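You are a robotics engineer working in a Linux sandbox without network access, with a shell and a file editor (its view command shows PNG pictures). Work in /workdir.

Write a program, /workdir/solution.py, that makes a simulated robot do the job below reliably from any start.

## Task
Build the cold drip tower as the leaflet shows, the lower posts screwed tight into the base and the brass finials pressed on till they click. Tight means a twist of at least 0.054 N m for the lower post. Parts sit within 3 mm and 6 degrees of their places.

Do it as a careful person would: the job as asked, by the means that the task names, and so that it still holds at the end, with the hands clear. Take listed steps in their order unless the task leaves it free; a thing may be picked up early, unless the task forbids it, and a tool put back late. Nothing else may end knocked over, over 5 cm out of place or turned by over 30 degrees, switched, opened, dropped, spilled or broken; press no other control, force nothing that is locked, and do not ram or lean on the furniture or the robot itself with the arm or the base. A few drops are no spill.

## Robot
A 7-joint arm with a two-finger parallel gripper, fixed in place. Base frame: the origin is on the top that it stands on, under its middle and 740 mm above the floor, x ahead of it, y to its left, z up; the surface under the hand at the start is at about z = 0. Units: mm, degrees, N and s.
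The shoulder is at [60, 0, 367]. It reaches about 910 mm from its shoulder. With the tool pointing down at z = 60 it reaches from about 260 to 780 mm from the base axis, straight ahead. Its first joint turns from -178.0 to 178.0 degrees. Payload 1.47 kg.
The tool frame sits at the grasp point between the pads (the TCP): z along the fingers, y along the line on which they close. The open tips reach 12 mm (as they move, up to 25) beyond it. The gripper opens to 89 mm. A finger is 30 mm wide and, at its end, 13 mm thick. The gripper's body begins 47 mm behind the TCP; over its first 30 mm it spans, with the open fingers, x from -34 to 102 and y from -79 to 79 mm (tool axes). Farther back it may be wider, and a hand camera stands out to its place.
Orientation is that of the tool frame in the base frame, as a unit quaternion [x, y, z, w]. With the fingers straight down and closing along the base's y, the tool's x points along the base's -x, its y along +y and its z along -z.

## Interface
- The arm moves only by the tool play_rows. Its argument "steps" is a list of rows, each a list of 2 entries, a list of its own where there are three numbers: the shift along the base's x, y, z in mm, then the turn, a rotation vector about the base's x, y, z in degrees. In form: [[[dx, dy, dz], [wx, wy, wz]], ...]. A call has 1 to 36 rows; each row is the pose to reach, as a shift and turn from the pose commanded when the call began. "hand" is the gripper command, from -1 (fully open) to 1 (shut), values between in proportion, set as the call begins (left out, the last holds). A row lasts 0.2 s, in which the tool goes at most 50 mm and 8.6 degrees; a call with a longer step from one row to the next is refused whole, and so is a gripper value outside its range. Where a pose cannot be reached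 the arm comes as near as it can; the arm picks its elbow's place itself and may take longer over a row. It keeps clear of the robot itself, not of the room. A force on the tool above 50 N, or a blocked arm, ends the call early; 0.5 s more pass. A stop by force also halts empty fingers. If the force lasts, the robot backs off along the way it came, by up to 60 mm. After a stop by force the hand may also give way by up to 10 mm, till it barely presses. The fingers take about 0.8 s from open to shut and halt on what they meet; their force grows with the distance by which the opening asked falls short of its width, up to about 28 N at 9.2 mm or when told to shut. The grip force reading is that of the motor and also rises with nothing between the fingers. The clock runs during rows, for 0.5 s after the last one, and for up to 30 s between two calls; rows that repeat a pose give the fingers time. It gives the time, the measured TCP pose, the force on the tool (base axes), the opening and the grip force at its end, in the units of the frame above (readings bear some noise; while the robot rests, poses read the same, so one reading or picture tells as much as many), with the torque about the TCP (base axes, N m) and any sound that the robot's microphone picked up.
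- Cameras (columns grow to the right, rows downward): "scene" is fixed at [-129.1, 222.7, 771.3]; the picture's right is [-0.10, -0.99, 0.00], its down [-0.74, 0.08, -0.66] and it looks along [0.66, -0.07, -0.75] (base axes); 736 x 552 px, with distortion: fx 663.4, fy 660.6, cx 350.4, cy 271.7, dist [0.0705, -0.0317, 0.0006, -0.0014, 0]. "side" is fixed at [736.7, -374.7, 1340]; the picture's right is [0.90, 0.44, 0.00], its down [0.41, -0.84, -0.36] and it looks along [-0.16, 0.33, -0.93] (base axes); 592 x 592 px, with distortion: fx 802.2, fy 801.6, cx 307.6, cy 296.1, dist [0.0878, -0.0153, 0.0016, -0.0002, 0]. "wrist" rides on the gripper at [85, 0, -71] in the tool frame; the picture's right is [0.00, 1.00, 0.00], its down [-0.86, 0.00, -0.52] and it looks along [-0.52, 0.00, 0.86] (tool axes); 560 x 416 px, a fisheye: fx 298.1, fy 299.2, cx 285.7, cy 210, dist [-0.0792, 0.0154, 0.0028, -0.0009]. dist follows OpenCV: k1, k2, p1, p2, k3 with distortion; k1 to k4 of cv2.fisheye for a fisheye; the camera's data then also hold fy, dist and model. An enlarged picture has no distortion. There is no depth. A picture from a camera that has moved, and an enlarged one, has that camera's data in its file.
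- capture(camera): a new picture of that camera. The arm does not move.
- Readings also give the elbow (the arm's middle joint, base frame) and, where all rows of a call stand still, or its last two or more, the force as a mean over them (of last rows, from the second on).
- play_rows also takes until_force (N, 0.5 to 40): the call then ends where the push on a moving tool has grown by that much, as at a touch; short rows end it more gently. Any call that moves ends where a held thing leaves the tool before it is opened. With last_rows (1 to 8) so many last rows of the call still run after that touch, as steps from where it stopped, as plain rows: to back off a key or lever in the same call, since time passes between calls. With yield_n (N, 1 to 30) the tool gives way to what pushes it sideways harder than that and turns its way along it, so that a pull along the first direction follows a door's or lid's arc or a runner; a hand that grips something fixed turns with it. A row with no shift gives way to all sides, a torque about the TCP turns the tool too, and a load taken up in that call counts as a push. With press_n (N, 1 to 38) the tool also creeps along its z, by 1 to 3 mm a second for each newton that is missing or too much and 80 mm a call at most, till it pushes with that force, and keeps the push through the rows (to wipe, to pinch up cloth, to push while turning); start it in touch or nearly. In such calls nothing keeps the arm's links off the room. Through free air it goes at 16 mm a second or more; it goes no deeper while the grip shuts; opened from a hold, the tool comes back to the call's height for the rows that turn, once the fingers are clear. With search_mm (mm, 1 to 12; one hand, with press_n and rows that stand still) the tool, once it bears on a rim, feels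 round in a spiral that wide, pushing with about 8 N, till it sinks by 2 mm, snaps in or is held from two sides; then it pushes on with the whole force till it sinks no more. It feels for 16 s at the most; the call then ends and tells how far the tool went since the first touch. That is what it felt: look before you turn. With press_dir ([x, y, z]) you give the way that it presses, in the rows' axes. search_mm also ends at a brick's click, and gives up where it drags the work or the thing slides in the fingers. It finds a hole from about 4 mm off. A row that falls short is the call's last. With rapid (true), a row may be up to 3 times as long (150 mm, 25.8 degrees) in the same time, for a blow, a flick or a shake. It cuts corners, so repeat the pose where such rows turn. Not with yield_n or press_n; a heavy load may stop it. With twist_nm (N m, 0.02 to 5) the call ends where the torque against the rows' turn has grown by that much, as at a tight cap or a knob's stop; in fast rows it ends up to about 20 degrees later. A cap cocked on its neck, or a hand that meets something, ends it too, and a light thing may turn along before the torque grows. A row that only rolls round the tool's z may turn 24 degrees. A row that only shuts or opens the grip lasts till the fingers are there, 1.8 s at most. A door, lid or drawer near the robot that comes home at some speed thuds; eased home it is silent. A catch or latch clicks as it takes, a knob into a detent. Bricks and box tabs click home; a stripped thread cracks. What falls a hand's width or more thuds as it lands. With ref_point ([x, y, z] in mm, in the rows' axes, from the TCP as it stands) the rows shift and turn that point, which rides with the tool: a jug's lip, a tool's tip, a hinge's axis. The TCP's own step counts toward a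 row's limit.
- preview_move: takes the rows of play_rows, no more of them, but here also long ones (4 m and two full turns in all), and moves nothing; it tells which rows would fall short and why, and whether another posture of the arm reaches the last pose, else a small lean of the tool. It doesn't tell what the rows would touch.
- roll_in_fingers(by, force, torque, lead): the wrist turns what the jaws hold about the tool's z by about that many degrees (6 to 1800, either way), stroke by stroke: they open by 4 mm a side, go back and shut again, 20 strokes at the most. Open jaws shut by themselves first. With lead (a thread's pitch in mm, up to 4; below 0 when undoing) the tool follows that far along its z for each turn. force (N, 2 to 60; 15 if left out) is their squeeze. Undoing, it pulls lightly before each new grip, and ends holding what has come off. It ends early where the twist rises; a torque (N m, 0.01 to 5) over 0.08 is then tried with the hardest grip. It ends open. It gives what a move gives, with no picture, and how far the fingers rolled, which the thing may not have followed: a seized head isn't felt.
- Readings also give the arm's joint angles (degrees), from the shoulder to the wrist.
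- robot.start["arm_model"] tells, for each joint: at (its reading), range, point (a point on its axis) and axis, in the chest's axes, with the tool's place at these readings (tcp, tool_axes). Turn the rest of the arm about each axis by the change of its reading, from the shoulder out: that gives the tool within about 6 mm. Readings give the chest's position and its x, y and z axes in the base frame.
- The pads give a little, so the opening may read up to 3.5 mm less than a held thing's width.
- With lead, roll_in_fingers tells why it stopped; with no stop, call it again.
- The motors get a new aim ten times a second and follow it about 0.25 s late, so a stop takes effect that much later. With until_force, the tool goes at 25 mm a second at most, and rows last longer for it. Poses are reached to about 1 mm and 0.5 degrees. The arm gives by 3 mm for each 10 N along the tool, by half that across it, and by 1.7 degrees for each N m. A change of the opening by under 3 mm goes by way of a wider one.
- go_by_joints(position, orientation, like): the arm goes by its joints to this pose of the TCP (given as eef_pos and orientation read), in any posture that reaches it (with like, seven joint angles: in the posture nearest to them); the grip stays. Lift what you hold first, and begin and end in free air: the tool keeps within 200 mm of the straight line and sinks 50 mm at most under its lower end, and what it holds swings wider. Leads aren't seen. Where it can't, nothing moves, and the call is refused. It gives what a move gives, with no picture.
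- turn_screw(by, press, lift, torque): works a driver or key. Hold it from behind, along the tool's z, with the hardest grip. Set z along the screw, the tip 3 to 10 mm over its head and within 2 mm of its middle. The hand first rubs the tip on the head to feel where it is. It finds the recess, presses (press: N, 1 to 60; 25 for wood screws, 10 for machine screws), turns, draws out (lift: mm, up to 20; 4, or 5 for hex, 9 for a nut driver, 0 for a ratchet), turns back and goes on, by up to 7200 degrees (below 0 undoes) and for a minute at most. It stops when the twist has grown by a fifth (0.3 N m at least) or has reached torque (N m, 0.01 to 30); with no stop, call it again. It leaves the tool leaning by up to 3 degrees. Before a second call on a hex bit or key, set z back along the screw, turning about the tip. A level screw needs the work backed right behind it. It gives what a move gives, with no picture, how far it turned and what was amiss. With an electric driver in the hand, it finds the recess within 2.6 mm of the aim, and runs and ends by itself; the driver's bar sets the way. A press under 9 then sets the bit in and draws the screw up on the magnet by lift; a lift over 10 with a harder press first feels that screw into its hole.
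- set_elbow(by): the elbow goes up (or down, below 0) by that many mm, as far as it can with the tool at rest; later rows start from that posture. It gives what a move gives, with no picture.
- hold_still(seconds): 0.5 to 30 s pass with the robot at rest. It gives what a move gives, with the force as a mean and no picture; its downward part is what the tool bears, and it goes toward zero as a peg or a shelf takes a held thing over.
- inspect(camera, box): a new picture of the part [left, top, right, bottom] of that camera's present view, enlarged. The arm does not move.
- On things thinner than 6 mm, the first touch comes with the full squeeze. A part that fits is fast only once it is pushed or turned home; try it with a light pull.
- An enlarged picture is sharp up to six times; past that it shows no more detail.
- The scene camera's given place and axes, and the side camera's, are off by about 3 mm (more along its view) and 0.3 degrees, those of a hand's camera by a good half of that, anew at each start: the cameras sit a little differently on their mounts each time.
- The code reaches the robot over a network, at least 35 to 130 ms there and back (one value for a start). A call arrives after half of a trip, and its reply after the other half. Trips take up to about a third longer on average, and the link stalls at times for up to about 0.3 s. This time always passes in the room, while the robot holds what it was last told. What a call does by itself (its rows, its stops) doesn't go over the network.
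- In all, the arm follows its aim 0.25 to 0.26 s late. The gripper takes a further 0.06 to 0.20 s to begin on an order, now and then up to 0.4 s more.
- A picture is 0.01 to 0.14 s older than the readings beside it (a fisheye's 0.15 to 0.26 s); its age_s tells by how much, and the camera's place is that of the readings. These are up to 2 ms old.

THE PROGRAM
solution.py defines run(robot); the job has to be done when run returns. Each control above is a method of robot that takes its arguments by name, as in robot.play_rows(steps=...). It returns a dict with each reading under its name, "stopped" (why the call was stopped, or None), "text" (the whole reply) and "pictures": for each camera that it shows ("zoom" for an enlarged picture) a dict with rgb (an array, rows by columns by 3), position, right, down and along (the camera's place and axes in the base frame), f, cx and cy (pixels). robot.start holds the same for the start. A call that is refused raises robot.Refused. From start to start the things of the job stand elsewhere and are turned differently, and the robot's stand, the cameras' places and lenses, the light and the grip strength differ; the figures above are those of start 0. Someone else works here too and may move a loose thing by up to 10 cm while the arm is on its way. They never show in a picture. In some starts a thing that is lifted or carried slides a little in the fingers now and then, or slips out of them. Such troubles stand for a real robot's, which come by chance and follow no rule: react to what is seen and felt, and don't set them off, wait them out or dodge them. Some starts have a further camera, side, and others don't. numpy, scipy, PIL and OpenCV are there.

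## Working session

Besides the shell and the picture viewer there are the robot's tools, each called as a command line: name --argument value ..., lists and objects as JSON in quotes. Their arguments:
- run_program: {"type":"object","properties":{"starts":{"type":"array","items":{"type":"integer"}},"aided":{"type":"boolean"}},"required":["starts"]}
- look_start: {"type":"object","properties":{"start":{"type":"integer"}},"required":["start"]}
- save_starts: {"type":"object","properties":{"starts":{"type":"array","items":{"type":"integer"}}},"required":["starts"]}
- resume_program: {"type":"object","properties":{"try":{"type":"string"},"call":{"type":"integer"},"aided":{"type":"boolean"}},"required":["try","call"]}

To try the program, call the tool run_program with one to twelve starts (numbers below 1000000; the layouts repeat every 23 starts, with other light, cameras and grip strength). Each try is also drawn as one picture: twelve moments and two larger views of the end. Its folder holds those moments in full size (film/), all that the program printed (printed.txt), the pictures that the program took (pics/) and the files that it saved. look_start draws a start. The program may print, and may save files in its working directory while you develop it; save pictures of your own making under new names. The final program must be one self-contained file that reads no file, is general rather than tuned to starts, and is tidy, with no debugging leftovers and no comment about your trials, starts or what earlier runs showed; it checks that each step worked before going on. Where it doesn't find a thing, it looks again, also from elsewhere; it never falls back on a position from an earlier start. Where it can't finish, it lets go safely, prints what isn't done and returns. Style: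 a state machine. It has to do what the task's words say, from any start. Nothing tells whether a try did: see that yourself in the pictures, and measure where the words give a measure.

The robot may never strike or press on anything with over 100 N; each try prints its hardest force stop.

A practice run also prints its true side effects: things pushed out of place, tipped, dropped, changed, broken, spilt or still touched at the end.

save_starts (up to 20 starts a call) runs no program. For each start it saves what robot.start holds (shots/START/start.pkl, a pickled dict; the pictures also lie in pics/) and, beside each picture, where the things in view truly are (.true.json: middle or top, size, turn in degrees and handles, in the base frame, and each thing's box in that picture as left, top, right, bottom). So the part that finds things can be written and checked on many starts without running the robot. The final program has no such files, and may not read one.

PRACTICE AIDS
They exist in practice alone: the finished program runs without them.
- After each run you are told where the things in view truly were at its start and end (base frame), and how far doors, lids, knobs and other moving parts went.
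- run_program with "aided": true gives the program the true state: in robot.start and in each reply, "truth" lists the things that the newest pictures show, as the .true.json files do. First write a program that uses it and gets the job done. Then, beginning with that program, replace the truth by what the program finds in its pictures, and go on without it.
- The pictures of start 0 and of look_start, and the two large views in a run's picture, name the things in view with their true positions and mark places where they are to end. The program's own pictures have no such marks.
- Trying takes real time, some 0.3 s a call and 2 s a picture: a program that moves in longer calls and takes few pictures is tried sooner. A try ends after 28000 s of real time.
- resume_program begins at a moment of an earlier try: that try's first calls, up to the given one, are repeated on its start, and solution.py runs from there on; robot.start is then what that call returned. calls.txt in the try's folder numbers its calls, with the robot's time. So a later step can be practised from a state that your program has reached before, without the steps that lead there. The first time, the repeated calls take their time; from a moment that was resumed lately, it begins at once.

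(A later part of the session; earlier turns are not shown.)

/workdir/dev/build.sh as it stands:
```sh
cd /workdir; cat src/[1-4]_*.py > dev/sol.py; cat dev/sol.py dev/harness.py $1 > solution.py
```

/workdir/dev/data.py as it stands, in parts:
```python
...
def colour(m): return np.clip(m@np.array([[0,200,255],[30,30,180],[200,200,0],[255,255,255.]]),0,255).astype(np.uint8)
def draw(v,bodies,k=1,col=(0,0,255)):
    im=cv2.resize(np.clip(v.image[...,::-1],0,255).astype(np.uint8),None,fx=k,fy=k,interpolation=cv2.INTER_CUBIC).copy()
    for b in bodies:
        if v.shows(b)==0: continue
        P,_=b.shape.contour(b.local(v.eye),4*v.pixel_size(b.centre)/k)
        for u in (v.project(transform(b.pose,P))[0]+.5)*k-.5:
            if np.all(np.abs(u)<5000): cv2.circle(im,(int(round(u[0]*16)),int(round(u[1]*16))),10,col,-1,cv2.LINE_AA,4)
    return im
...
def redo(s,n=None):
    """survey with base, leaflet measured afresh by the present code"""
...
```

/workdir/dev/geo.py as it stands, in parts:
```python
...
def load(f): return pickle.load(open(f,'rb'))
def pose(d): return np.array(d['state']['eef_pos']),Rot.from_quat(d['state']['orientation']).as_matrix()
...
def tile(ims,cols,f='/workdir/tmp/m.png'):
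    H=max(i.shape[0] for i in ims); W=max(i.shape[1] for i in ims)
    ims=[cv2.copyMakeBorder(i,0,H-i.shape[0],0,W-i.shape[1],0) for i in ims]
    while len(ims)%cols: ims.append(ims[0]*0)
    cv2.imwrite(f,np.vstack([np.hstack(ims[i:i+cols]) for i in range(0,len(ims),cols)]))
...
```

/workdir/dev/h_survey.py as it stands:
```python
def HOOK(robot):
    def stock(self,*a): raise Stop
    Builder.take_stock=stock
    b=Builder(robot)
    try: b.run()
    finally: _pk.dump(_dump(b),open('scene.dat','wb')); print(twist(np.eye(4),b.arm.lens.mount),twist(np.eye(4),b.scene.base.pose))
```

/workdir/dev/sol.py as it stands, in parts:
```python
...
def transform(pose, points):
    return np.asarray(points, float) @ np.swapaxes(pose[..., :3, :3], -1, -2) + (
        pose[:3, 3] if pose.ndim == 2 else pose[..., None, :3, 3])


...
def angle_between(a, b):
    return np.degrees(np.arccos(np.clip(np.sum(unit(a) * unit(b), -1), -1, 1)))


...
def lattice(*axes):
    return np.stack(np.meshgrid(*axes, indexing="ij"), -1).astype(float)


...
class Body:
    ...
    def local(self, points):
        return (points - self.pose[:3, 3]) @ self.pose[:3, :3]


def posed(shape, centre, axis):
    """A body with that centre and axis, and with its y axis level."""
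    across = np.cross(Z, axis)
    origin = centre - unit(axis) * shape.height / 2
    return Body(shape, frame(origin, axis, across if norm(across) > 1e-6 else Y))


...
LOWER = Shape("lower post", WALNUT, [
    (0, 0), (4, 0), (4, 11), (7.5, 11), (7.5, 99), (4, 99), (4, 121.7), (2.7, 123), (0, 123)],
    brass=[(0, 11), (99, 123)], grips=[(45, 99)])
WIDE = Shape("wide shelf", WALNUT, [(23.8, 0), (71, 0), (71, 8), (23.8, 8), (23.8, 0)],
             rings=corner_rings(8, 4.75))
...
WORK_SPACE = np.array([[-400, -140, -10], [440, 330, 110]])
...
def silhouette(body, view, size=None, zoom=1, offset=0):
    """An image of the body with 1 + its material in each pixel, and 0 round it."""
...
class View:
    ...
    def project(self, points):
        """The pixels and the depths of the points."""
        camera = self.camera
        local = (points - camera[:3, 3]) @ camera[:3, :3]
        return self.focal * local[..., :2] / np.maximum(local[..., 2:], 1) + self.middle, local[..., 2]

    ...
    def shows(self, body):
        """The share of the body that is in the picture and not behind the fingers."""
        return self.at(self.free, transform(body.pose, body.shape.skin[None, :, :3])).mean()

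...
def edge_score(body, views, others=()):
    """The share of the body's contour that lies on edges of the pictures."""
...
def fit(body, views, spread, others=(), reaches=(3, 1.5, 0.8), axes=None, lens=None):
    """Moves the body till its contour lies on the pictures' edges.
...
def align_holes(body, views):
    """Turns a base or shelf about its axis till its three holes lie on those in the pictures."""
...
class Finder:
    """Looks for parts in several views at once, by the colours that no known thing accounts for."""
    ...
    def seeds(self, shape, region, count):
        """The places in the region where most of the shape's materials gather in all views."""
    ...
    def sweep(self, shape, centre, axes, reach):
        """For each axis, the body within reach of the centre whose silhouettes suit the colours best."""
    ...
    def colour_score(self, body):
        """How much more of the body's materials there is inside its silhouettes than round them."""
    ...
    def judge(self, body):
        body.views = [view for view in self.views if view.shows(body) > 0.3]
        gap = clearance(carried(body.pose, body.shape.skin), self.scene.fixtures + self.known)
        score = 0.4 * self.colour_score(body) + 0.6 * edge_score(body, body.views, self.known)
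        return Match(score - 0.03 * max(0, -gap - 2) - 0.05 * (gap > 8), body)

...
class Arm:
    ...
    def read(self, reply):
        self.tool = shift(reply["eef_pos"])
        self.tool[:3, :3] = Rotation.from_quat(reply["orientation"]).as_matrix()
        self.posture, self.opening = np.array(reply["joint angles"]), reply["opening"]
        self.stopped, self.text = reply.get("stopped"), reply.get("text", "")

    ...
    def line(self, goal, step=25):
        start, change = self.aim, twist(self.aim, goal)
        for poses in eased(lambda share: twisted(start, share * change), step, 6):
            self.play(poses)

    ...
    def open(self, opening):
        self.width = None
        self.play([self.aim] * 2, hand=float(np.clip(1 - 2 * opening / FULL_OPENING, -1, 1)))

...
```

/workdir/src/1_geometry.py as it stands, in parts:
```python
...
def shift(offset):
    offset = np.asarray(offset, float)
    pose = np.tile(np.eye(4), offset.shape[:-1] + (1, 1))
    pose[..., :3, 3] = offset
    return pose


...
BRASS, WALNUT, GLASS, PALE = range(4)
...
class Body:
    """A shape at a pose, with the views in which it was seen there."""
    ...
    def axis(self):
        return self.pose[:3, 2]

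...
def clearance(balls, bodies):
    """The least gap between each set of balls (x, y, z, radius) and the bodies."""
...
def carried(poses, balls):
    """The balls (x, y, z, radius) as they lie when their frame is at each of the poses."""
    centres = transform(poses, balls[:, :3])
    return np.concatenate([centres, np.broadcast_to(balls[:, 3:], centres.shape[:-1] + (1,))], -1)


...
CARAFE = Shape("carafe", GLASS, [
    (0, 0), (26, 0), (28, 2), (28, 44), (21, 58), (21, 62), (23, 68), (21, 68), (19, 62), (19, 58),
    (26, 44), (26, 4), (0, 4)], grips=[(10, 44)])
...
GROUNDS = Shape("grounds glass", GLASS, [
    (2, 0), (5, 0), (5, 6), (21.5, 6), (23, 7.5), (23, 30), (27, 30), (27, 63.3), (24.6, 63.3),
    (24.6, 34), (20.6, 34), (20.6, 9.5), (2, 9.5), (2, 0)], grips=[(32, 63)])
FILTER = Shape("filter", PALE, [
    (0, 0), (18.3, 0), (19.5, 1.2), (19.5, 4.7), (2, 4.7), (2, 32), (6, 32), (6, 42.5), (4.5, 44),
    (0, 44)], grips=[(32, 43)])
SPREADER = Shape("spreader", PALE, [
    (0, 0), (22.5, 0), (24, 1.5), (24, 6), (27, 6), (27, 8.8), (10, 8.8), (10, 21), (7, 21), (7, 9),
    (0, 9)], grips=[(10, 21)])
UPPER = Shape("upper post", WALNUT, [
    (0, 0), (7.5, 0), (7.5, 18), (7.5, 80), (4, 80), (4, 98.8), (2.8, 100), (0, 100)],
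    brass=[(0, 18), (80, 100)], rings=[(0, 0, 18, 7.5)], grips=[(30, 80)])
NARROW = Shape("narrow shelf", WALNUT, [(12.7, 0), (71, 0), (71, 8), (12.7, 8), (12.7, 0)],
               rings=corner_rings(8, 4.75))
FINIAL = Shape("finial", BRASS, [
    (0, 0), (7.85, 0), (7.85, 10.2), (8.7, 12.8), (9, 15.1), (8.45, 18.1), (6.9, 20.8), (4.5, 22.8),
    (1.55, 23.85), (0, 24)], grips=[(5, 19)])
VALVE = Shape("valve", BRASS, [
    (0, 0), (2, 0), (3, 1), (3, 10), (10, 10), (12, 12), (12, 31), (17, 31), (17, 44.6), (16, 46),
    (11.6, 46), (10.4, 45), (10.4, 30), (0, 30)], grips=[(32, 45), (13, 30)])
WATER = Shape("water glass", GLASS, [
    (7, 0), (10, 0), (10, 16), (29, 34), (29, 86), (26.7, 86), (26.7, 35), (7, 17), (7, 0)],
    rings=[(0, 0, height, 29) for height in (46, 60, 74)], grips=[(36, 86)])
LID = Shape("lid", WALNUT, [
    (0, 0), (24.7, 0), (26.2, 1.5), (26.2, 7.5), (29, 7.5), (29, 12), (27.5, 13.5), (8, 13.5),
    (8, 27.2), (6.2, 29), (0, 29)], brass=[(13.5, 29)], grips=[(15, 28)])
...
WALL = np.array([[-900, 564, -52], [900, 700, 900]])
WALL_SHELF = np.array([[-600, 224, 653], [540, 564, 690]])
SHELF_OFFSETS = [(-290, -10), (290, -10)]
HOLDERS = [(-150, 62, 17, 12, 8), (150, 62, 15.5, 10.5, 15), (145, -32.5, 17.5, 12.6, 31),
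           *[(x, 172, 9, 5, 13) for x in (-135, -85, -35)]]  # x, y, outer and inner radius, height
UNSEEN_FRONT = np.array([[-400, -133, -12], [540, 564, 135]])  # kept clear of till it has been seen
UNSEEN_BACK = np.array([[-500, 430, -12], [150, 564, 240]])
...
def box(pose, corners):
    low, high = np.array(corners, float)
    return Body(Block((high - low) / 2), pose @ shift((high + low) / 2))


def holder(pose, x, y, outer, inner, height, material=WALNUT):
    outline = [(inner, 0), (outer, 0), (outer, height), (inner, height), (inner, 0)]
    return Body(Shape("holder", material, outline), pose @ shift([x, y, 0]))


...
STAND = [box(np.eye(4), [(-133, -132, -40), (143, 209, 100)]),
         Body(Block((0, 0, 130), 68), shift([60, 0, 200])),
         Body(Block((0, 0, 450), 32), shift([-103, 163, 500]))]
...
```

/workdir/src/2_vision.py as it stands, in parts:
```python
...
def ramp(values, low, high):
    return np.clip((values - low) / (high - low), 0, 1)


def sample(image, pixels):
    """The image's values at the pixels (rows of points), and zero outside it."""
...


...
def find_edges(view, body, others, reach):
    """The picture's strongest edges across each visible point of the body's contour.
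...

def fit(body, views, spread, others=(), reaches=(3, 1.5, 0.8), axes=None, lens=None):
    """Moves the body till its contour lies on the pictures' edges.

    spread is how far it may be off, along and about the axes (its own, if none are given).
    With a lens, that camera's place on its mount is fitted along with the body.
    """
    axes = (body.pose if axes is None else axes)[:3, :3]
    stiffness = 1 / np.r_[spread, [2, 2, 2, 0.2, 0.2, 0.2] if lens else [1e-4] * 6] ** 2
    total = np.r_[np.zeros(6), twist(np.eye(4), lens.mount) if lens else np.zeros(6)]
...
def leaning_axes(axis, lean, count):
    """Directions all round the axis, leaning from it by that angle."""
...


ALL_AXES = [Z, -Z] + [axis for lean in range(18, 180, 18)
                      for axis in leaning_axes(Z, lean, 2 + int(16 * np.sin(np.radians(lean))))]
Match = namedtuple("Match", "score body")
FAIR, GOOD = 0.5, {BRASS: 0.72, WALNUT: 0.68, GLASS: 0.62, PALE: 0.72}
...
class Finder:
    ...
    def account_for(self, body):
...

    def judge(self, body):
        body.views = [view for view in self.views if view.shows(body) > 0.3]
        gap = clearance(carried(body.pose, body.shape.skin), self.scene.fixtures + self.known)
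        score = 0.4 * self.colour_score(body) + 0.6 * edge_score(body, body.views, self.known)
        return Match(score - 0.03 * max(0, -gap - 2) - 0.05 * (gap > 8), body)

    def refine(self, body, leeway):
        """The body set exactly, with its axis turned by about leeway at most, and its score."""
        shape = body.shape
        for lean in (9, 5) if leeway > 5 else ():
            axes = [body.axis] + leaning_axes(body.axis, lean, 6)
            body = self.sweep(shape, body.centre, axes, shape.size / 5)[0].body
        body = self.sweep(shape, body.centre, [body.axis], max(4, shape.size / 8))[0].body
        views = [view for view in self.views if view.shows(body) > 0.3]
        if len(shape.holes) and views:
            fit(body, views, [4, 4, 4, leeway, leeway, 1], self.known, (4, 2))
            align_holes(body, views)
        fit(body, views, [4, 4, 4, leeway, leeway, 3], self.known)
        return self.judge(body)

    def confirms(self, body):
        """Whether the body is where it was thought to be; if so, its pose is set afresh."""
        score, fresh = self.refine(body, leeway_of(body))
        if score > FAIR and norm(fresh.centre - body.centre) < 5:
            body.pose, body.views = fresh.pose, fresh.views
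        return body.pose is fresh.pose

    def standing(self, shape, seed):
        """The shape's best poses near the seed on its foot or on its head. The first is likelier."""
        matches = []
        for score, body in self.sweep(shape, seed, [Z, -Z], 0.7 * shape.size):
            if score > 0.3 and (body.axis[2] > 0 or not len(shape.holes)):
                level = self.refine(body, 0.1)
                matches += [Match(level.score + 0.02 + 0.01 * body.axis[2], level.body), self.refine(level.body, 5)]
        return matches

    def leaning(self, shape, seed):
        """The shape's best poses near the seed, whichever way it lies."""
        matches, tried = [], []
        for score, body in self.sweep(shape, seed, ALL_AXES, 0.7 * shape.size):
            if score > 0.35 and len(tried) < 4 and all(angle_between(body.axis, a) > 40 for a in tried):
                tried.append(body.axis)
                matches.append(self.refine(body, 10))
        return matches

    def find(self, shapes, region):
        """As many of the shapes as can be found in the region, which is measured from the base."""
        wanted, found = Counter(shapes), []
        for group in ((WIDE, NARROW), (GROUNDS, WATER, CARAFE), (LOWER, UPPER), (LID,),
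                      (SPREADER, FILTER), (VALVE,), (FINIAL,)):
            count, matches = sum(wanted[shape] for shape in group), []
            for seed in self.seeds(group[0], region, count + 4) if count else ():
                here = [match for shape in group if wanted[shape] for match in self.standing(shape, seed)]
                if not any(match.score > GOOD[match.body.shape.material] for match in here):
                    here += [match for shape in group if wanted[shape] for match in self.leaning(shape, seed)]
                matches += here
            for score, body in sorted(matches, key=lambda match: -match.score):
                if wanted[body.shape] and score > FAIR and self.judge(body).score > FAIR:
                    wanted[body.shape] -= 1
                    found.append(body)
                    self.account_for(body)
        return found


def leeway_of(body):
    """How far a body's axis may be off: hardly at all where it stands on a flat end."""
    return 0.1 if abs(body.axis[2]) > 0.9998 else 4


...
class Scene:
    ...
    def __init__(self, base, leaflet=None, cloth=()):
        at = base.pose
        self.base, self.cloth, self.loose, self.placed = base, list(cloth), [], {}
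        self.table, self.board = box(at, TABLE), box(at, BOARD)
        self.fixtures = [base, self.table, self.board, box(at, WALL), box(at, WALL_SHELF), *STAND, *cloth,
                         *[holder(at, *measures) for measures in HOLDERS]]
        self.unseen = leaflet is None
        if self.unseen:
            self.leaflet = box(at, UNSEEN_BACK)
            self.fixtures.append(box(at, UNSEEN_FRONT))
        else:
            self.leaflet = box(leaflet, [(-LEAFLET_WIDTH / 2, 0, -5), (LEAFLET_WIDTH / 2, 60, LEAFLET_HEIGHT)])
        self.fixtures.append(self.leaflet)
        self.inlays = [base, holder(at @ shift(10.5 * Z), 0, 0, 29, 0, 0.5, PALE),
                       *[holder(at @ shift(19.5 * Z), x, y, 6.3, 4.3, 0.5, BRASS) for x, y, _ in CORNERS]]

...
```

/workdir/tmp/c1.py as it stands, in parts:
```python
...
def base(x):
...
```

```bash
cd /workdir; cat > tmp/v6.py <<'E'
import sys; sys.path.insert(0,'dev')
from data import *
ims=[]
for s,idx in ((2,(0,1,2)),(4,(0,1,5))):
    sc,C,W,T,d=redo(s); V=W+C; F=Finder(V,sc,sc.inlays)
    for sh,n in ((WIDE,6),(LOWER,10)): print(s,sh.name,[sc.base.local(p).round().astype(int).tolist() for p in F.seeds(sh,WORK_SPACE,n)])
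    for i in idx: ims+=[cv2.resize(draw(V[i],[]),(400,400)),cv2.resize(colour(F.evidence[i]*F.valid[i]),(400,400))]
tile(ims,4)
E
python tmp/v6.py
```

```text
2 wide shelf [[290, -10, 10], [-290, -10, 10], [200, 160, 10], [390, 20, 10], [-390, -40, 10], [-380, 110, 100]]
2 lower post [[248, 12, 54], [-244, 16, 54], [300, 16, 54], [272, 8, 54], [232, -4, 54], [284, 32, 50], [-308, 8, 50], [256, 32, 46], [-252, 36, 46], [256, -20, 50]]
4 wide shelf [[290, -10, 10], [-290, -10, 10], [280, 180, 10], [-380, 110, 100], [390, 20, 10], [-390, -40, 10]]
4 lower post [[244, 8, 54], [-244, 16, 54], [296, 20, 54], [260, 24, 54], [256, -12, 54], [272, 4, 54], [280, 36, 50], [-252, 36, 46], [308, 0, 50], [-308, 12, 50]]
```

View /workdir/tmp/m.png

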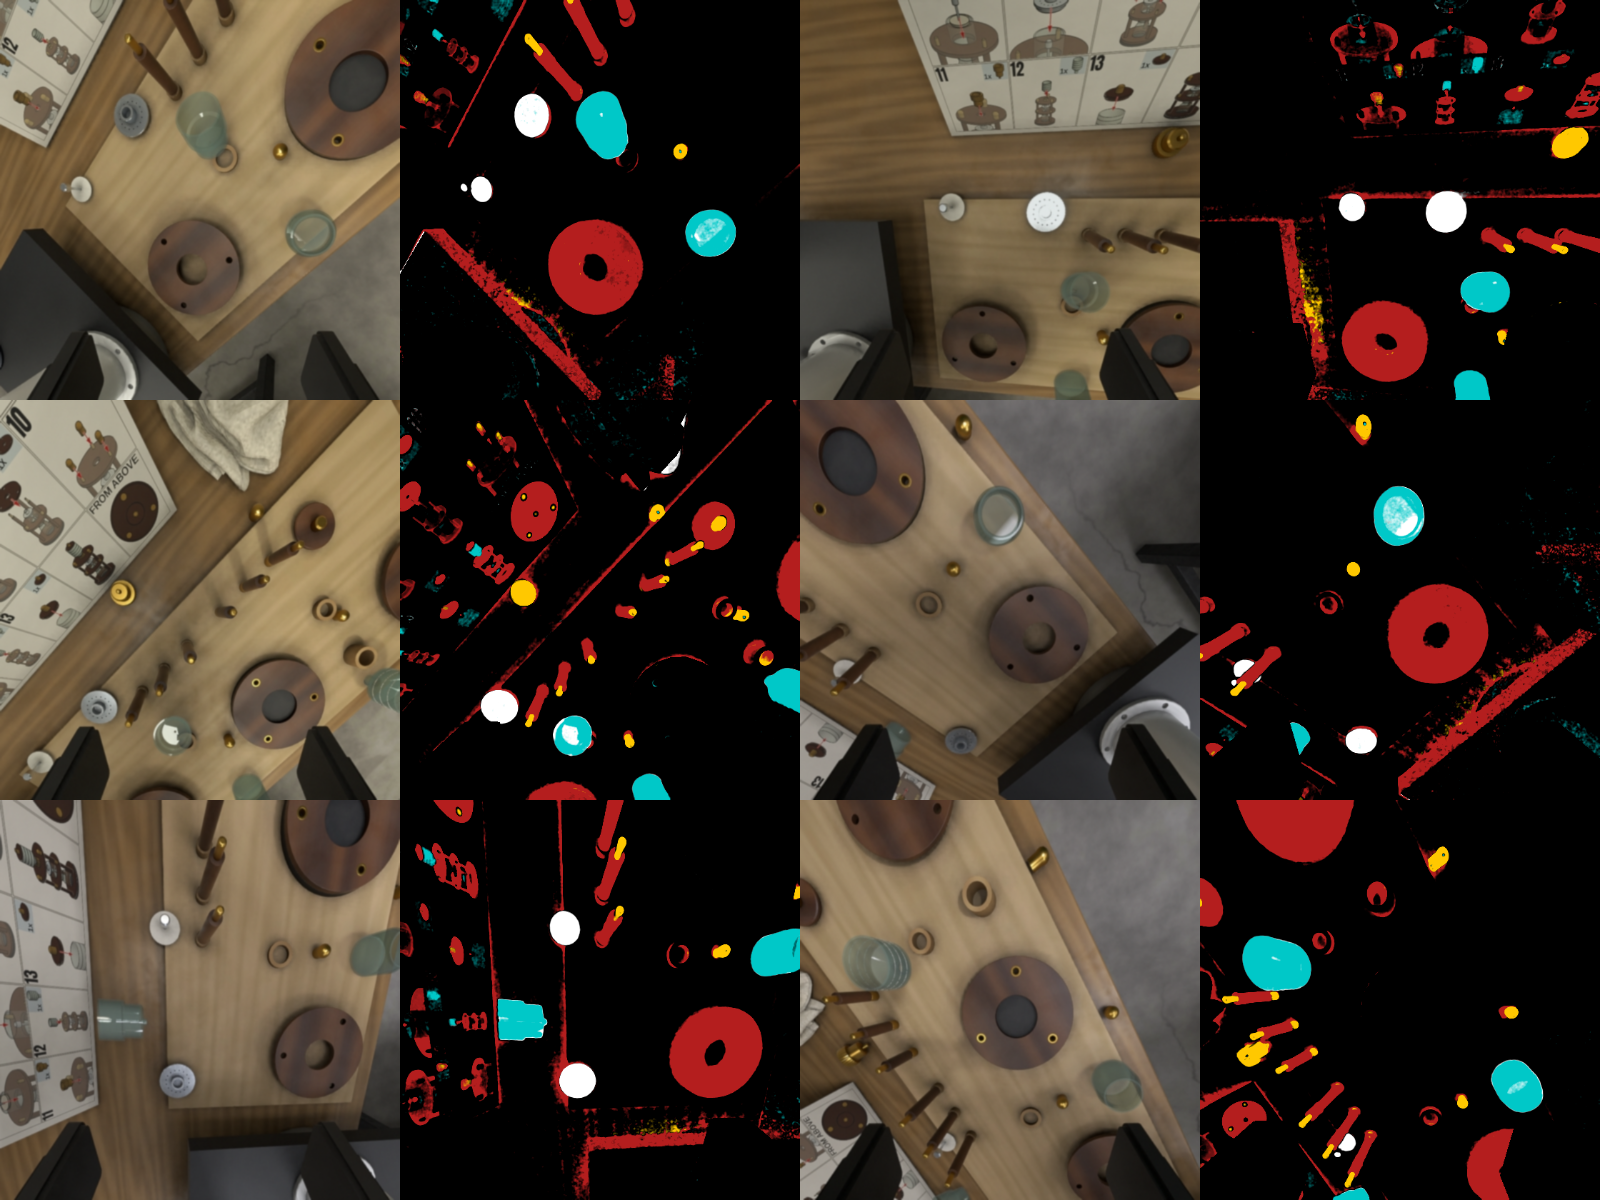

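```bash
cd /workdir; cat > tmp/v7.py <<'E'
import sys; sys.path.insert(0,'dev')
from data import *
for s in (2,4,6):
    sc,C,W,T,d=redo(s); V=W+C; F=Finder(V,sc,sc.inlays); L=lambda b: (sc.base.local(b.centre).round(1),round(angle_between(b.axis,Z),1))
    seed=transform(sc.base.pose,[-290,-10,10])
    m=F.sweep(WIDE,seed,[Z],.7*WIDE.size)[0]; print(s,'sweep',m.score,L(m.body))
    m=F.sweep(WIDE,m.body.centre,[Z],WIDE.size/8)[0]; print('  sweep2',m.score,L(m.body)); b=m.body
    vs=[v for v in V if v.shows(b)>.3]; print([round(v.shows(b),2) for v in V])
    fit(b,vs,[4,4,4,.1,.1,1],F.known,(4,2)); print('  fit',L(b)); align_holes(b,vs); print(L(b)); fit(b,vs,[4,4,4,.1,.1,3],F.known); print('  fit',L(b),F.judge(b).score,F.colour_score(b),edge_score(b,vs))
E
python tmp/v7.py
```

```text
2 sweep 0.4952239 (array([-290.,  -10.,   10.]), np.float64(0.0))
  sweep2 0.49522397 (array([-290.,  -10.,   10.]), np.float64(0.0))
[np.float32(1.0), np.float32(1.0), np.float32(0.3), np.float32(0.0), np.float32(0.0), np.float32(0.41), np.float32(0.0), np.float32(0.0), np.float32(0.0)]
  fit (array([-292.7,   -8.1,    9.2]), np.float64(0.3))
(array([-292.7,   -8.1,    9.2]), np.float64(0.3))
  fit (array([-292.6,   -8.1,    9.6]), np.float64(0.6)) 0.41749640930653176 0.4498540136193129 0.39592467309801094
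4 sweep 0.48766032 (array([-290.,  -10.,   10.]), np.float64(0.0))
  sweep2 0.49244398 (array([-291.3,  -10. ,    3.7]), np.float64(0.0))
[np.float32(1.0), np.float32(1.0), np.float32(0.36), np.float32(0.0), np.float32(0.0), np.float32(0.47), np.float32(0.0), np.float32(0.0), np.float32(0.0)]
  fit (array([-293.3,   -9. ,    1.1]), np.float64(0.1))
(array([-293.3,   -9. ,    1.1]), np.float64(0.1))
  fit (array([-293.5,   -8.8,    1.9]), np.float64(0.2)) 0.3197074930122914 0.36292956247473296 0.3172662551067218
6 sweep 0.670669 (array([-290.,  -10.,   10.]), np.float64(0.0))
  sweep2 0.670669 (array([-290.,  -10.,   10.]), np.float64(0.0))
[np.float32(1.0), np.float32(1.0), np.float32(0.27), np.float32(0.0), np.float32(0.0), np.float32(0.44), np.float32(0.0), np.float32(0.02), np.float32(0.0)]
  fit (array([-290.1,   -9.9,   17.8]), np.float64(0.1))
(array([-290.1,   -9.9,   17.8]), np.float64(0.1))
  fit (array([-290. ,   -9.9,   17.9]), np.float64(0.2)) 0.4955757116793074 0.5842148989567337 0.7619027376614438
```

```bash
cd /workdir; cat > tmp/v7.py <<'E'
import sys; sys.path.insert(0,'dev')
from data import *
ims=[]
for s in (2,):
    sc,C,W,T,d=redo(s); V=W+C; F=Finder(V,sc,sc.inlays)
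    b=posed(WIDE,transform(sc.base.pose,[-290,-10,18]),Z)
    for i in (0,1,2,5):
        v=V[i]; e=colour(F.evidence[i]*F.valid[i]); lab=silhouette(b,v); e[...,1]=np.maximum(e[...,1],(lab>0)*120)
        u=np.clip(v.project(b.centre)[0].astype(int),110,450); cr=lambda im: cv2.resize(im[u[1]-110:u[1]+110,u[0]-110:u[0]+110],(400,400))
        ims+=[cr(draw(v,[b])),cr(e)]
tile(ims,4)
E
python tmp/v7.py
```

```text
(no output)
```

View /workdir/tmp/m.png

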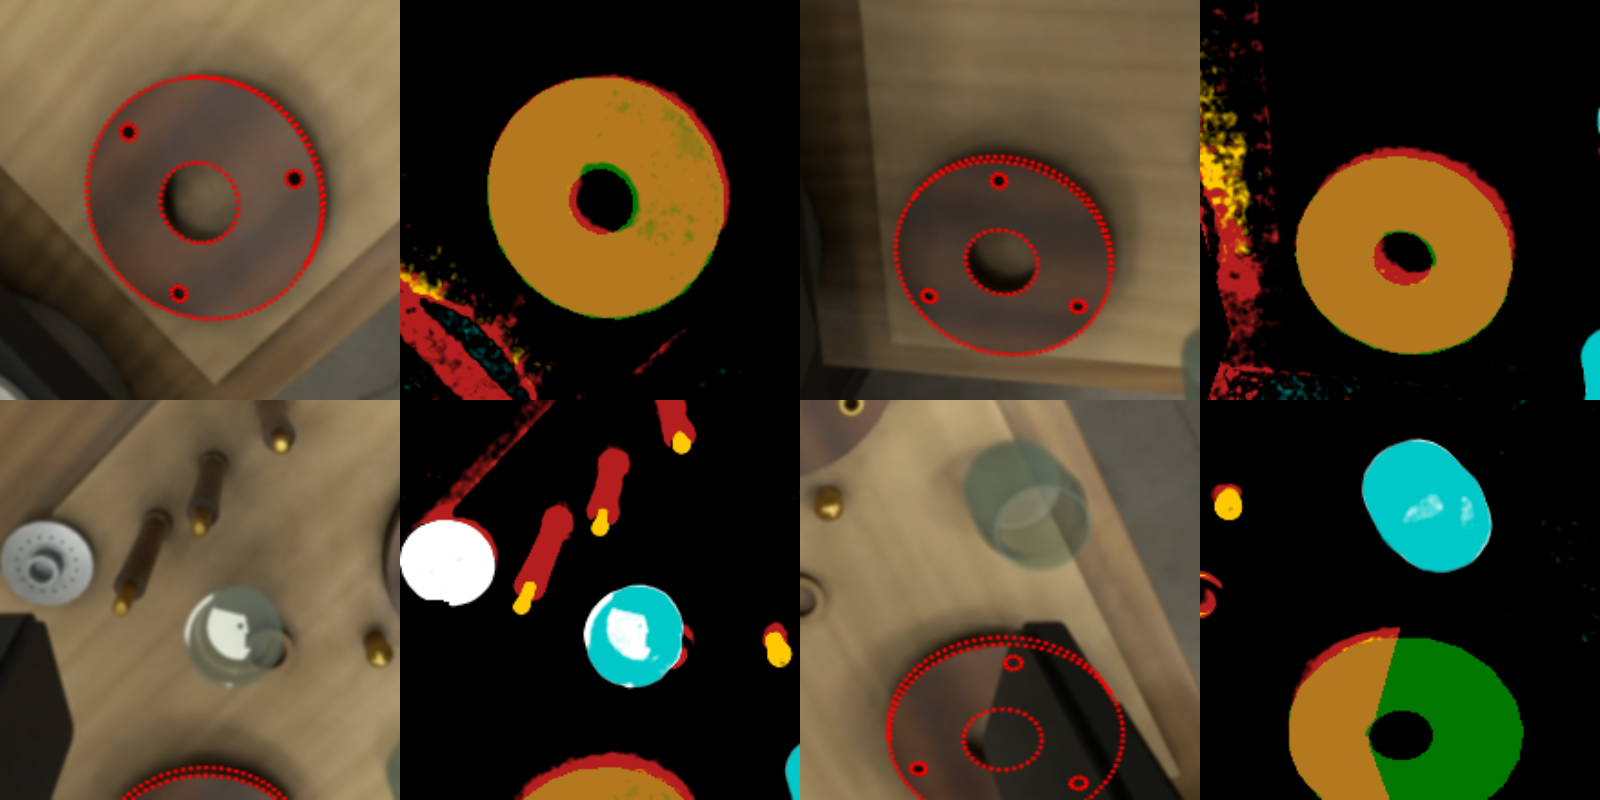

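```bash
cd /workdir; ls runs/020_start21 runs/020_start21/film | head -40; python - <<'E'
import cv2,glob
f=sorted(glob.glob('/workdir/runs/020_start21/film/*'))
im=cv2.imread(f[-1]); print(f[-1],im.shape)
cv2.imwrite('/workdir/tmp/m.png',im)
E
```

```text
runs/020_start21:
a0.pkl
a0.png
b0.pkl
b0.png
calls.txt
film
film.png
pics
printed.txt
solution.py

runs/020_start21/film:
00_0s.png
01_0s.png
02_6s.png
03_6s.png
04_6s.png
05_6s.png
06_6s.png
07_6s.png
08_6s.png
09_6s.png
10_6s.png
11_6s.png
/workdir/runs/020_start21/film/11_6s.png (400, 640, 3)
```

View /workdir/tmp/m.png

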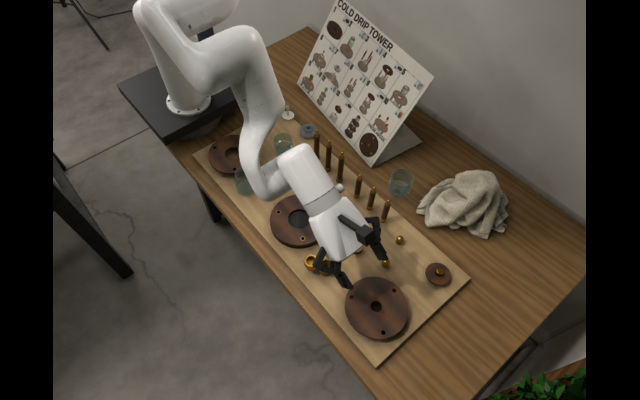

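```bash
cd /workdir; ls runs/019_start21 runs/019_start21/film runs/019_start21/pics | tr '\n' ' '; python - <<'E'
import cv2,glob
f=sorted(glob.glob('/workdir/runs/019_start21/film/*'))
im=cv2.imread(f[-1]); 
cv2.imwrite('/workdir/tmp/m.png',cv2.resize(im[80:400,150:520],None,fx=3,fy=3,interpolation=cv2.INTER_CUBIC))
E
```

```text
runs/019_start21: arm1.pkl arm1.png arm2.pkl arm2.png calls.txt film film.png h_narrow.pkl h_narrow.png pics printed.txt solution.py  runs/019_start21/film: 00_373s.png 01_392s.png 02_437s.png 03_462s.png 04_486s.png 05_518s.png 06_527s.png 07_539s.png 08_545s.png 09_546s.png 10_573s.png 11_573s.png  runs/019_start21/pics: 262_scene.json 262_scene.png 268_scene.json 268_scene.png 271_scene.json 271_scene.png 274_zoom.json 274_zoom.png 275_scene.json 275_scene.png 281_scene.json 281_scene.png 282_scene.json 282_scene.png 283_scene.json 283_scene.png 300_scene.json 300_scene.png 
```

View /workdir/tmp/m.png

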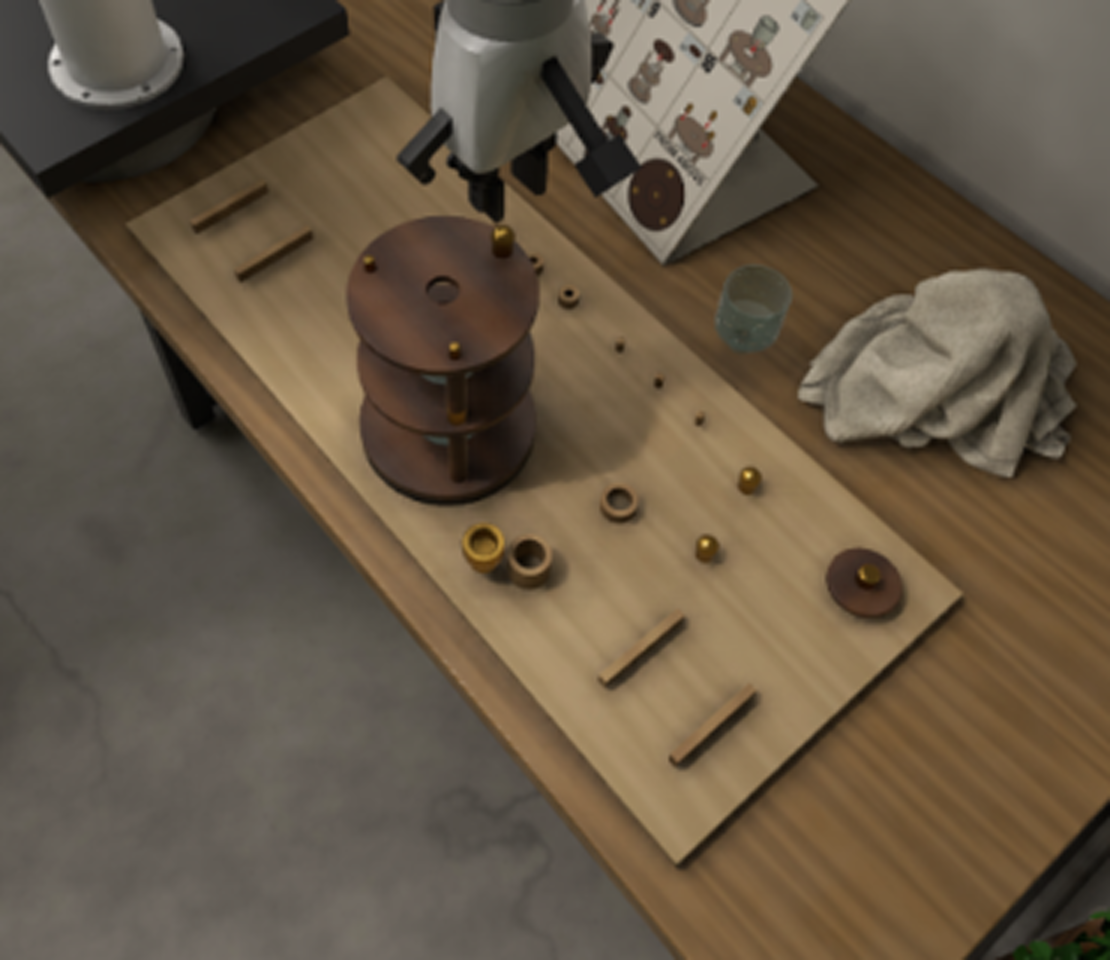

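```bash
cd /workdir; cat > tmp/r1.py <<'E'
import sys,json; sys.path.insert(0,'dev')
from data import *
j=json.load(open('runs/019_start21/pics/300_scene.json')); im=cv2.imread('runs/019_start21/pics/300_scene.png')
R=np.array([j['right'],j['down'],j['along']]); K=np.array([[j['f'],0,j['cx']],[0,j.get('fy',j['f']),j['cy']],[0,0,1]])
def pr(P): 
    L=(P.reshape(-1,3)-j['position'])@R.T; return cv2.projectPoints(L,np.zeros(3),np.zeros(3),K,np.array(j['dist']))[0].reshape(P.shape[:-1]+(2,)).astype('f')
ims=[]
for cx in (250,830):
    P=lattice(np.arange(80,-80,-.25)+11,np.arange(-80,80,.25)+cx,[26])[:,:,0][...,[1,0,2]]; u=pr(P)
    o=cv2.remap(im,u[...,0],u[...,1],cv2.INTER_CUBIC)
    for k in range(0,640,40): cv2.line(o,(k,0),(k,8),(0,0,255)); cv2.line(o,(0,k),(8,k),(0,0,255))
    cv2.drawMarker(o,(320,320),(0,0,255)); ims.append(o)
tile(ims,2)
E
python tmp/r1.py
```

```text
(no output)
```

View /workdir/tmp/m.png

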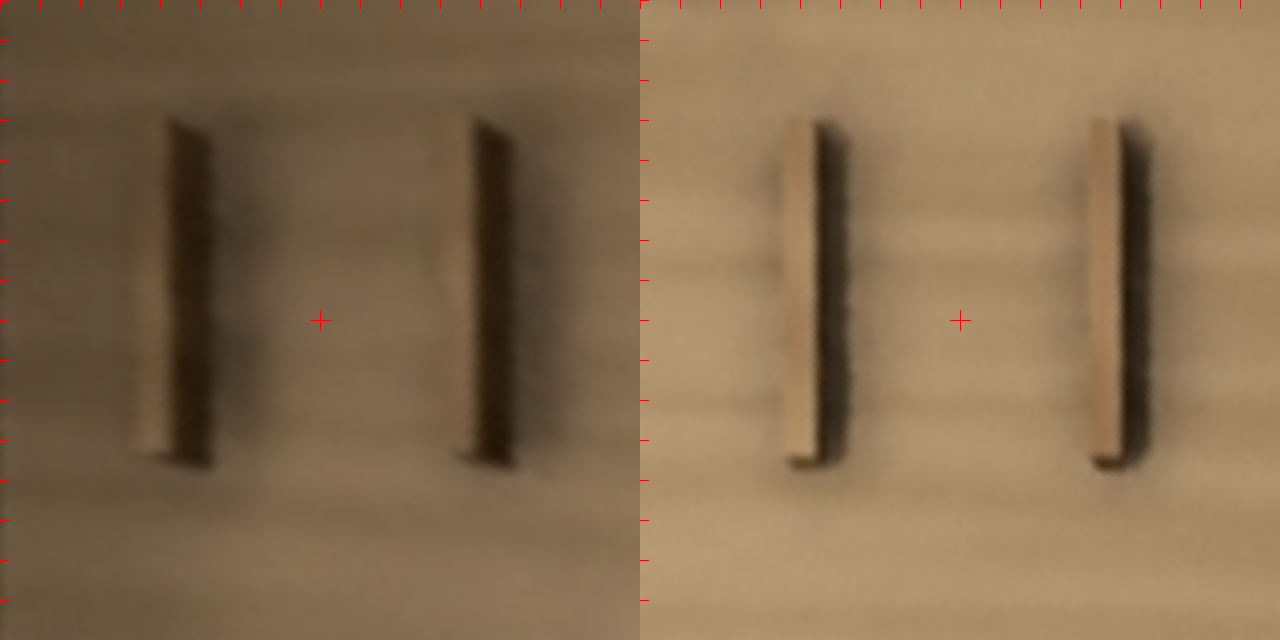

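```bash
cd /workdir; python - <<'E'
p='src/1_geometry.py'; s=open(p).read()
s=s.replace('''           *[(x, 172, 9, 5, 13) for x in (-135, -85, -35)]]  # x, y, outer and inner radius, height
''','''           *[(x, 172, 9, 5, 13) for x in (-135, -85, -35)],
           *[(x, 172, 4, 0, 14) for x in (35, 85, 135)]]  # x, y, outer and inner radius, height
RAILS = [[(x + side - 4, y - 36, 0), (x + side + 4, y + 50, 14)] for x, y in SHELF_OFFSETS for side in (-38, 38)]
''')
open(p,'w').write(s)
p='src/2_vision.py'; s=open(p).read()
s=s.replace('''def fit(body, views, spread,''','''def slide(body, views, others, reach):
    """Shifts the body, by reach at most along each of its axes, to where most edges lie under it."""
    offsets = lattice(*[np.linspace(-r, r, 2 * int(r / (1 + r / 12)) + 1) for r in reach]).reshape(-1, 3)
    offsets, votes = offsets @ body.pose[:3, :3].T, 0
    for edges in filter(None, (find_edges(view, body, others, 0.8 * max(reach)) for view in views)):
        span = np.arange(-40, 41) * max(reach) / 40 / edges.pixel
        misses = (edges.offsets[..., None] - span) / np.hypot(0.8, 0.5 / edges.pixel)
        table = np.max(edges.strengths[..., None] * np.exp(-0.5 * misses ** 2), 1).astype("f")
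        columns = (edges.slopes @ offsets.T) / span[41] + 40
        rows = np.broadcast_to(np.arange(len(table))[:, None], columns.shape)
        votes = votes + edges.pixel * sample(table, np.stack([columns, rows], -1)).sum(0)
    body.pose = shift(offsets[np.argmax(votes - 1e-3 * norm(offsets, axis=1))]) @ body.pose


def fit(body, views, spread,''')
a=s.index('    def judge(self, body):'); b=s.index('    def confirms(self, body):')
s=s[:a]+'''    def judge(self, body):
        """The body's score: by its colours and edges, less where it floats or sinks into something."""
        body.views = [view for view in self.views if view.shows(body) > 0.3]
        gap = clearance(carried(body.pose, body.shape.skin), self.scene.fixtures + self.known)
        score = 0.4 * self.colour_score(body) + 0.6 * edge_score(body, body.views, self.known)
        return Match(score - 0.03 * max(0, -gap - 1.5) - 0.08 * ramp(gap, 3, 9), body)

    def refine(self, body, leeway):
        """The body set exactly, with its axis turned by about leeway at most, and its score."""
        shape = body.shape
        for lean in (9, 5) if leeway > 5 else ():
            axes = [body.axis] + leaning_axes(body.axis, lean, 6)
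            body = self.sweep(shape, body.centre, axes, shape.size / 5)[0].body
        body = self.sweep(shape, body.centre, [body.axis], max(4, shape.size / 8))[0].body
        views = [view for view in self.views if view.shows(body) > 0.3]
        across = max(3, shape.radius / 12)
        slide(body, views, self.known, (across, across, max(5, shape.size / 3.5)))
        if len(shape.holes) and views:
            fit(body, views, [2, 2, 2, leeway, leeway, 1], self.known, (3, 1.5))
            align_holes(body, views)
        fit(body, views, [2, 2, 2, leeway, leeway, 3], self.known, (1.5, 0.8) if leeway < 1 else (3, 1.5, 0.8))
        return self.judge(body)

'''+s[b:]
a=s.index('    def standing(self, shape, seed):'); b=s.index('def leeway_of(body):')
s=s[:a]+'''    def standing(self, shape, seed):
        """The shape's best poses near the seed on its foot or on its head. The first is likelier."""
        matches = []
        for score, body in self.sweep(shape, seed, [Z, -Z], 0.7 * shape.size):
            if score > 0.3 and (body.axis[2] > 0 or not len(shape.holes)):
                level = self.refine(body, 0.1)
                askew = Body(shape, level.body.pose)
                fit(askew, level.body.views, [2, 2, 2, 5, 5, 1], self.known)
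                matches += [Match(level.score + 0.02 + 0.01 * body.axis[2], level.body), self.judge(askew)]
        return matches

    def leaning(self, shape, seed):
        """The shape's best poses near the seed, whichever way it lies."""
        matches, tried = [], []
        for score, body in self.sweep(shape, seed, ALL_AXES, 0.7 * shape.size):
            if score > 0.35 and len(tried) < 4 and all(angle_between(body.axis, a) > 40 for a in tried):
                tried.append(body.axis)
                matches.append(self.refine(body, 10))
        return matches

    def find(self, shapes, region):
        """As many of the shapes as can be found in the region, which is measured from the base."""
        wanted, found = Counter(shapes), []

        def accept(body):
            wanted[body.shape] -= 1
            found.append(body)
            self.account_for(body)

        for group in ((WIDE, NARROW), (GROUNDS, WATER, CARAFE), (LOWER, UPPER), (LID,),
                      (SPREADER, FILTER), (VALVE,), (FINIAL,)):
            doubtful, count = [], sum(wanted[shape] for shape in group)
            for seed in self.seeds(group[0], region, count + 5) if count else ():
                here = []
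                for poses in (self.standing, self.leaning):
                    here += [match for shape in group if wanted[shape] for match in poses(shape, seed)]
                    score, body = max(here, key=lambda match: match.score, default=(0, None))
                    if body and score > GOOD[body.shape.material]:
                        accept(body)
                        break
                else:
                    doubtful += here
            for score, body in sorted(doubtful, key=lambda match: -match.score):
                if wanted[body.shape] and score > FAIR and self.judge(body).score > FAIR:
                    accept(body)
        return found


'''+s[b:]
s=s.replace('''        self.fixtures = [base, self.table, self.board, box(at, WALL), box(at, WALL_SHELF), *STAND, *cloth,
                         *[holder(at, *measures) for measures in HOLDERS]]
''','''        holders = [holder(at, *measures) for measures in HOLDERS]
        self.fixtures = [base, self.table, self.board, *STAND, *cloth, *holders,
                         *[box(at, corners) for corners in [WALL, WALL_SHELF, *RAILS]]]
''')
s=s.replace('''        self.inlays = [base, holder(at @ shift(10.5 * Z), 0, 0, 29, 0, 0.5, PALE),''','''        self.inlays = [base, *holders[:6], holder(at @ shift(10.5 * Z), 0, 0, 29, 0, 0.5, PALE),''')
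open(p,'w').write(s)
E
sh dev/build.sh dev/h_survey.py
export OMP_NUM_THREADS=1; (timeout 550 python tmp/v5.py 6 4 17 19 11 > tmp/o1 2>&1 &) ; timeout 550 python tmp/v5.py 2 10 20 0 > tmp/o2 2>&1; sleep 50; cat tmp/o1 tmp/o2
```

```text
6 40s found 18 []
 narr 69/79 wide 58/77 wate 89/50 grou 95/48 cara 90/54 uppe 75/81 uppe 72/80 uppe 73/76 lowe 85/82 lowe 84/81 (lowe 87/79 [-35. 172.  64.] T0) lid 89/72 spre 78/72 T28 filt 75/74 T26 valv 90/76 fini 83/84 fini 84/82 (fini 81/87 [259. 103.  12.] T0)
4 48s found 17 ['valve']
 narr 69/78 wide 59/71 wate 94/45 cara 85/54 grou 85/38 T79 uppe 70/75 uppe 70/74 uppe 69/72 lowe 80/72 lowe 83/73 (lowe 84/72 [-35. 172.  65.] T0) lid 88/68 spre 91/79 filt 69/78 fini 81/83 (fini 77/77 [ 144. -114.   -2.] T81) fini 77/78
17 46s found 10 ['lower post', 'lower post', 'lower post', 'wide shelf', 'grounds glass', 'upper post', 'upper post', 'upper post']
 narr 72/74 wate 87/48 cara 93/48 lid 57/57 spre 91/76 filt 79/70 valv 89/71 T74 fini 77/81 fini 73/80 (fini 75/81 [288. 152.  13.] T0)
19 44s found 11 ['lower post', 'lower post', 'lower post', 'wide shelf', 'upper post', 'upper post', 'upper post']
 narr 72/82 wate 94/46 grou 90/48 cara 87/54 lid 78/67 spre 92/78 filt 84/78 valv 89/69 (fini 70/84 [176. -77.  12.] T0) fini 59/81 fini 74/63
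2 45s found 18 []
 narr 75/81 wide 58/73 wate 90/48 cara 91/53 grou 91/40 T20 uppe 69/73 uppe 73/76 uppe 70/78 lowe 84/77 lowe 82/74 (lowe 86/73 [-35. 172.  64.] T0) lid 75/65 spre 86/73 filt 88/79 valv 85/67 T180 fini 82/86 fini 76/80 (fini 55/58 [163. 230.   2.] T3)
10 42s found 18 []
 narr 69/81 wide 56/76 wate 93/54 grou 94/52 cara 90/58 uppe 58/79 uppe 74/76 uppe 69/76 lowe 86/83 lowe 84/79 (lowe 86/79 [-35. 172.  64.] T0) lid 67/70 T17 spre 93/82 filt 84/82 valv 87/66 T72 (fini 82/82 [-104.  129.   13.] T0) fini 81/83 fini 81/84
20 32s found 18 []
 narr 72/86 wide 61/76 grou 94/50 wate 85/50 cara 91/53 uppe 72/79 uppe 74/76 uppe 77/85 (lowe 85/79 [-35. 172.  64.] T0) lowe 84/81 lowe 82/80 lid 81/71 spre 86/75 T33 filt 75/73 T23 valv 90/78 (fini 82/78 [-101.  108.   13.] T0) fini 81/87 fini 80/86
0 38s found 18 []
 narr 73/82 wide 63/73 wate 82/47 grou 86/49 cara 83/52 uppe 71/76 uppe 73/76 uppe 73/75 lowe 83/79 lowe 80/74 (lowe 81/78 [-35. 172.  64.] T0) lid 84/70 spre 76/72 filt 87/79 valv 90/73 fini 80/71 fini 79/78 (fini 68/70 [-177. -106.    1.] T0)
```

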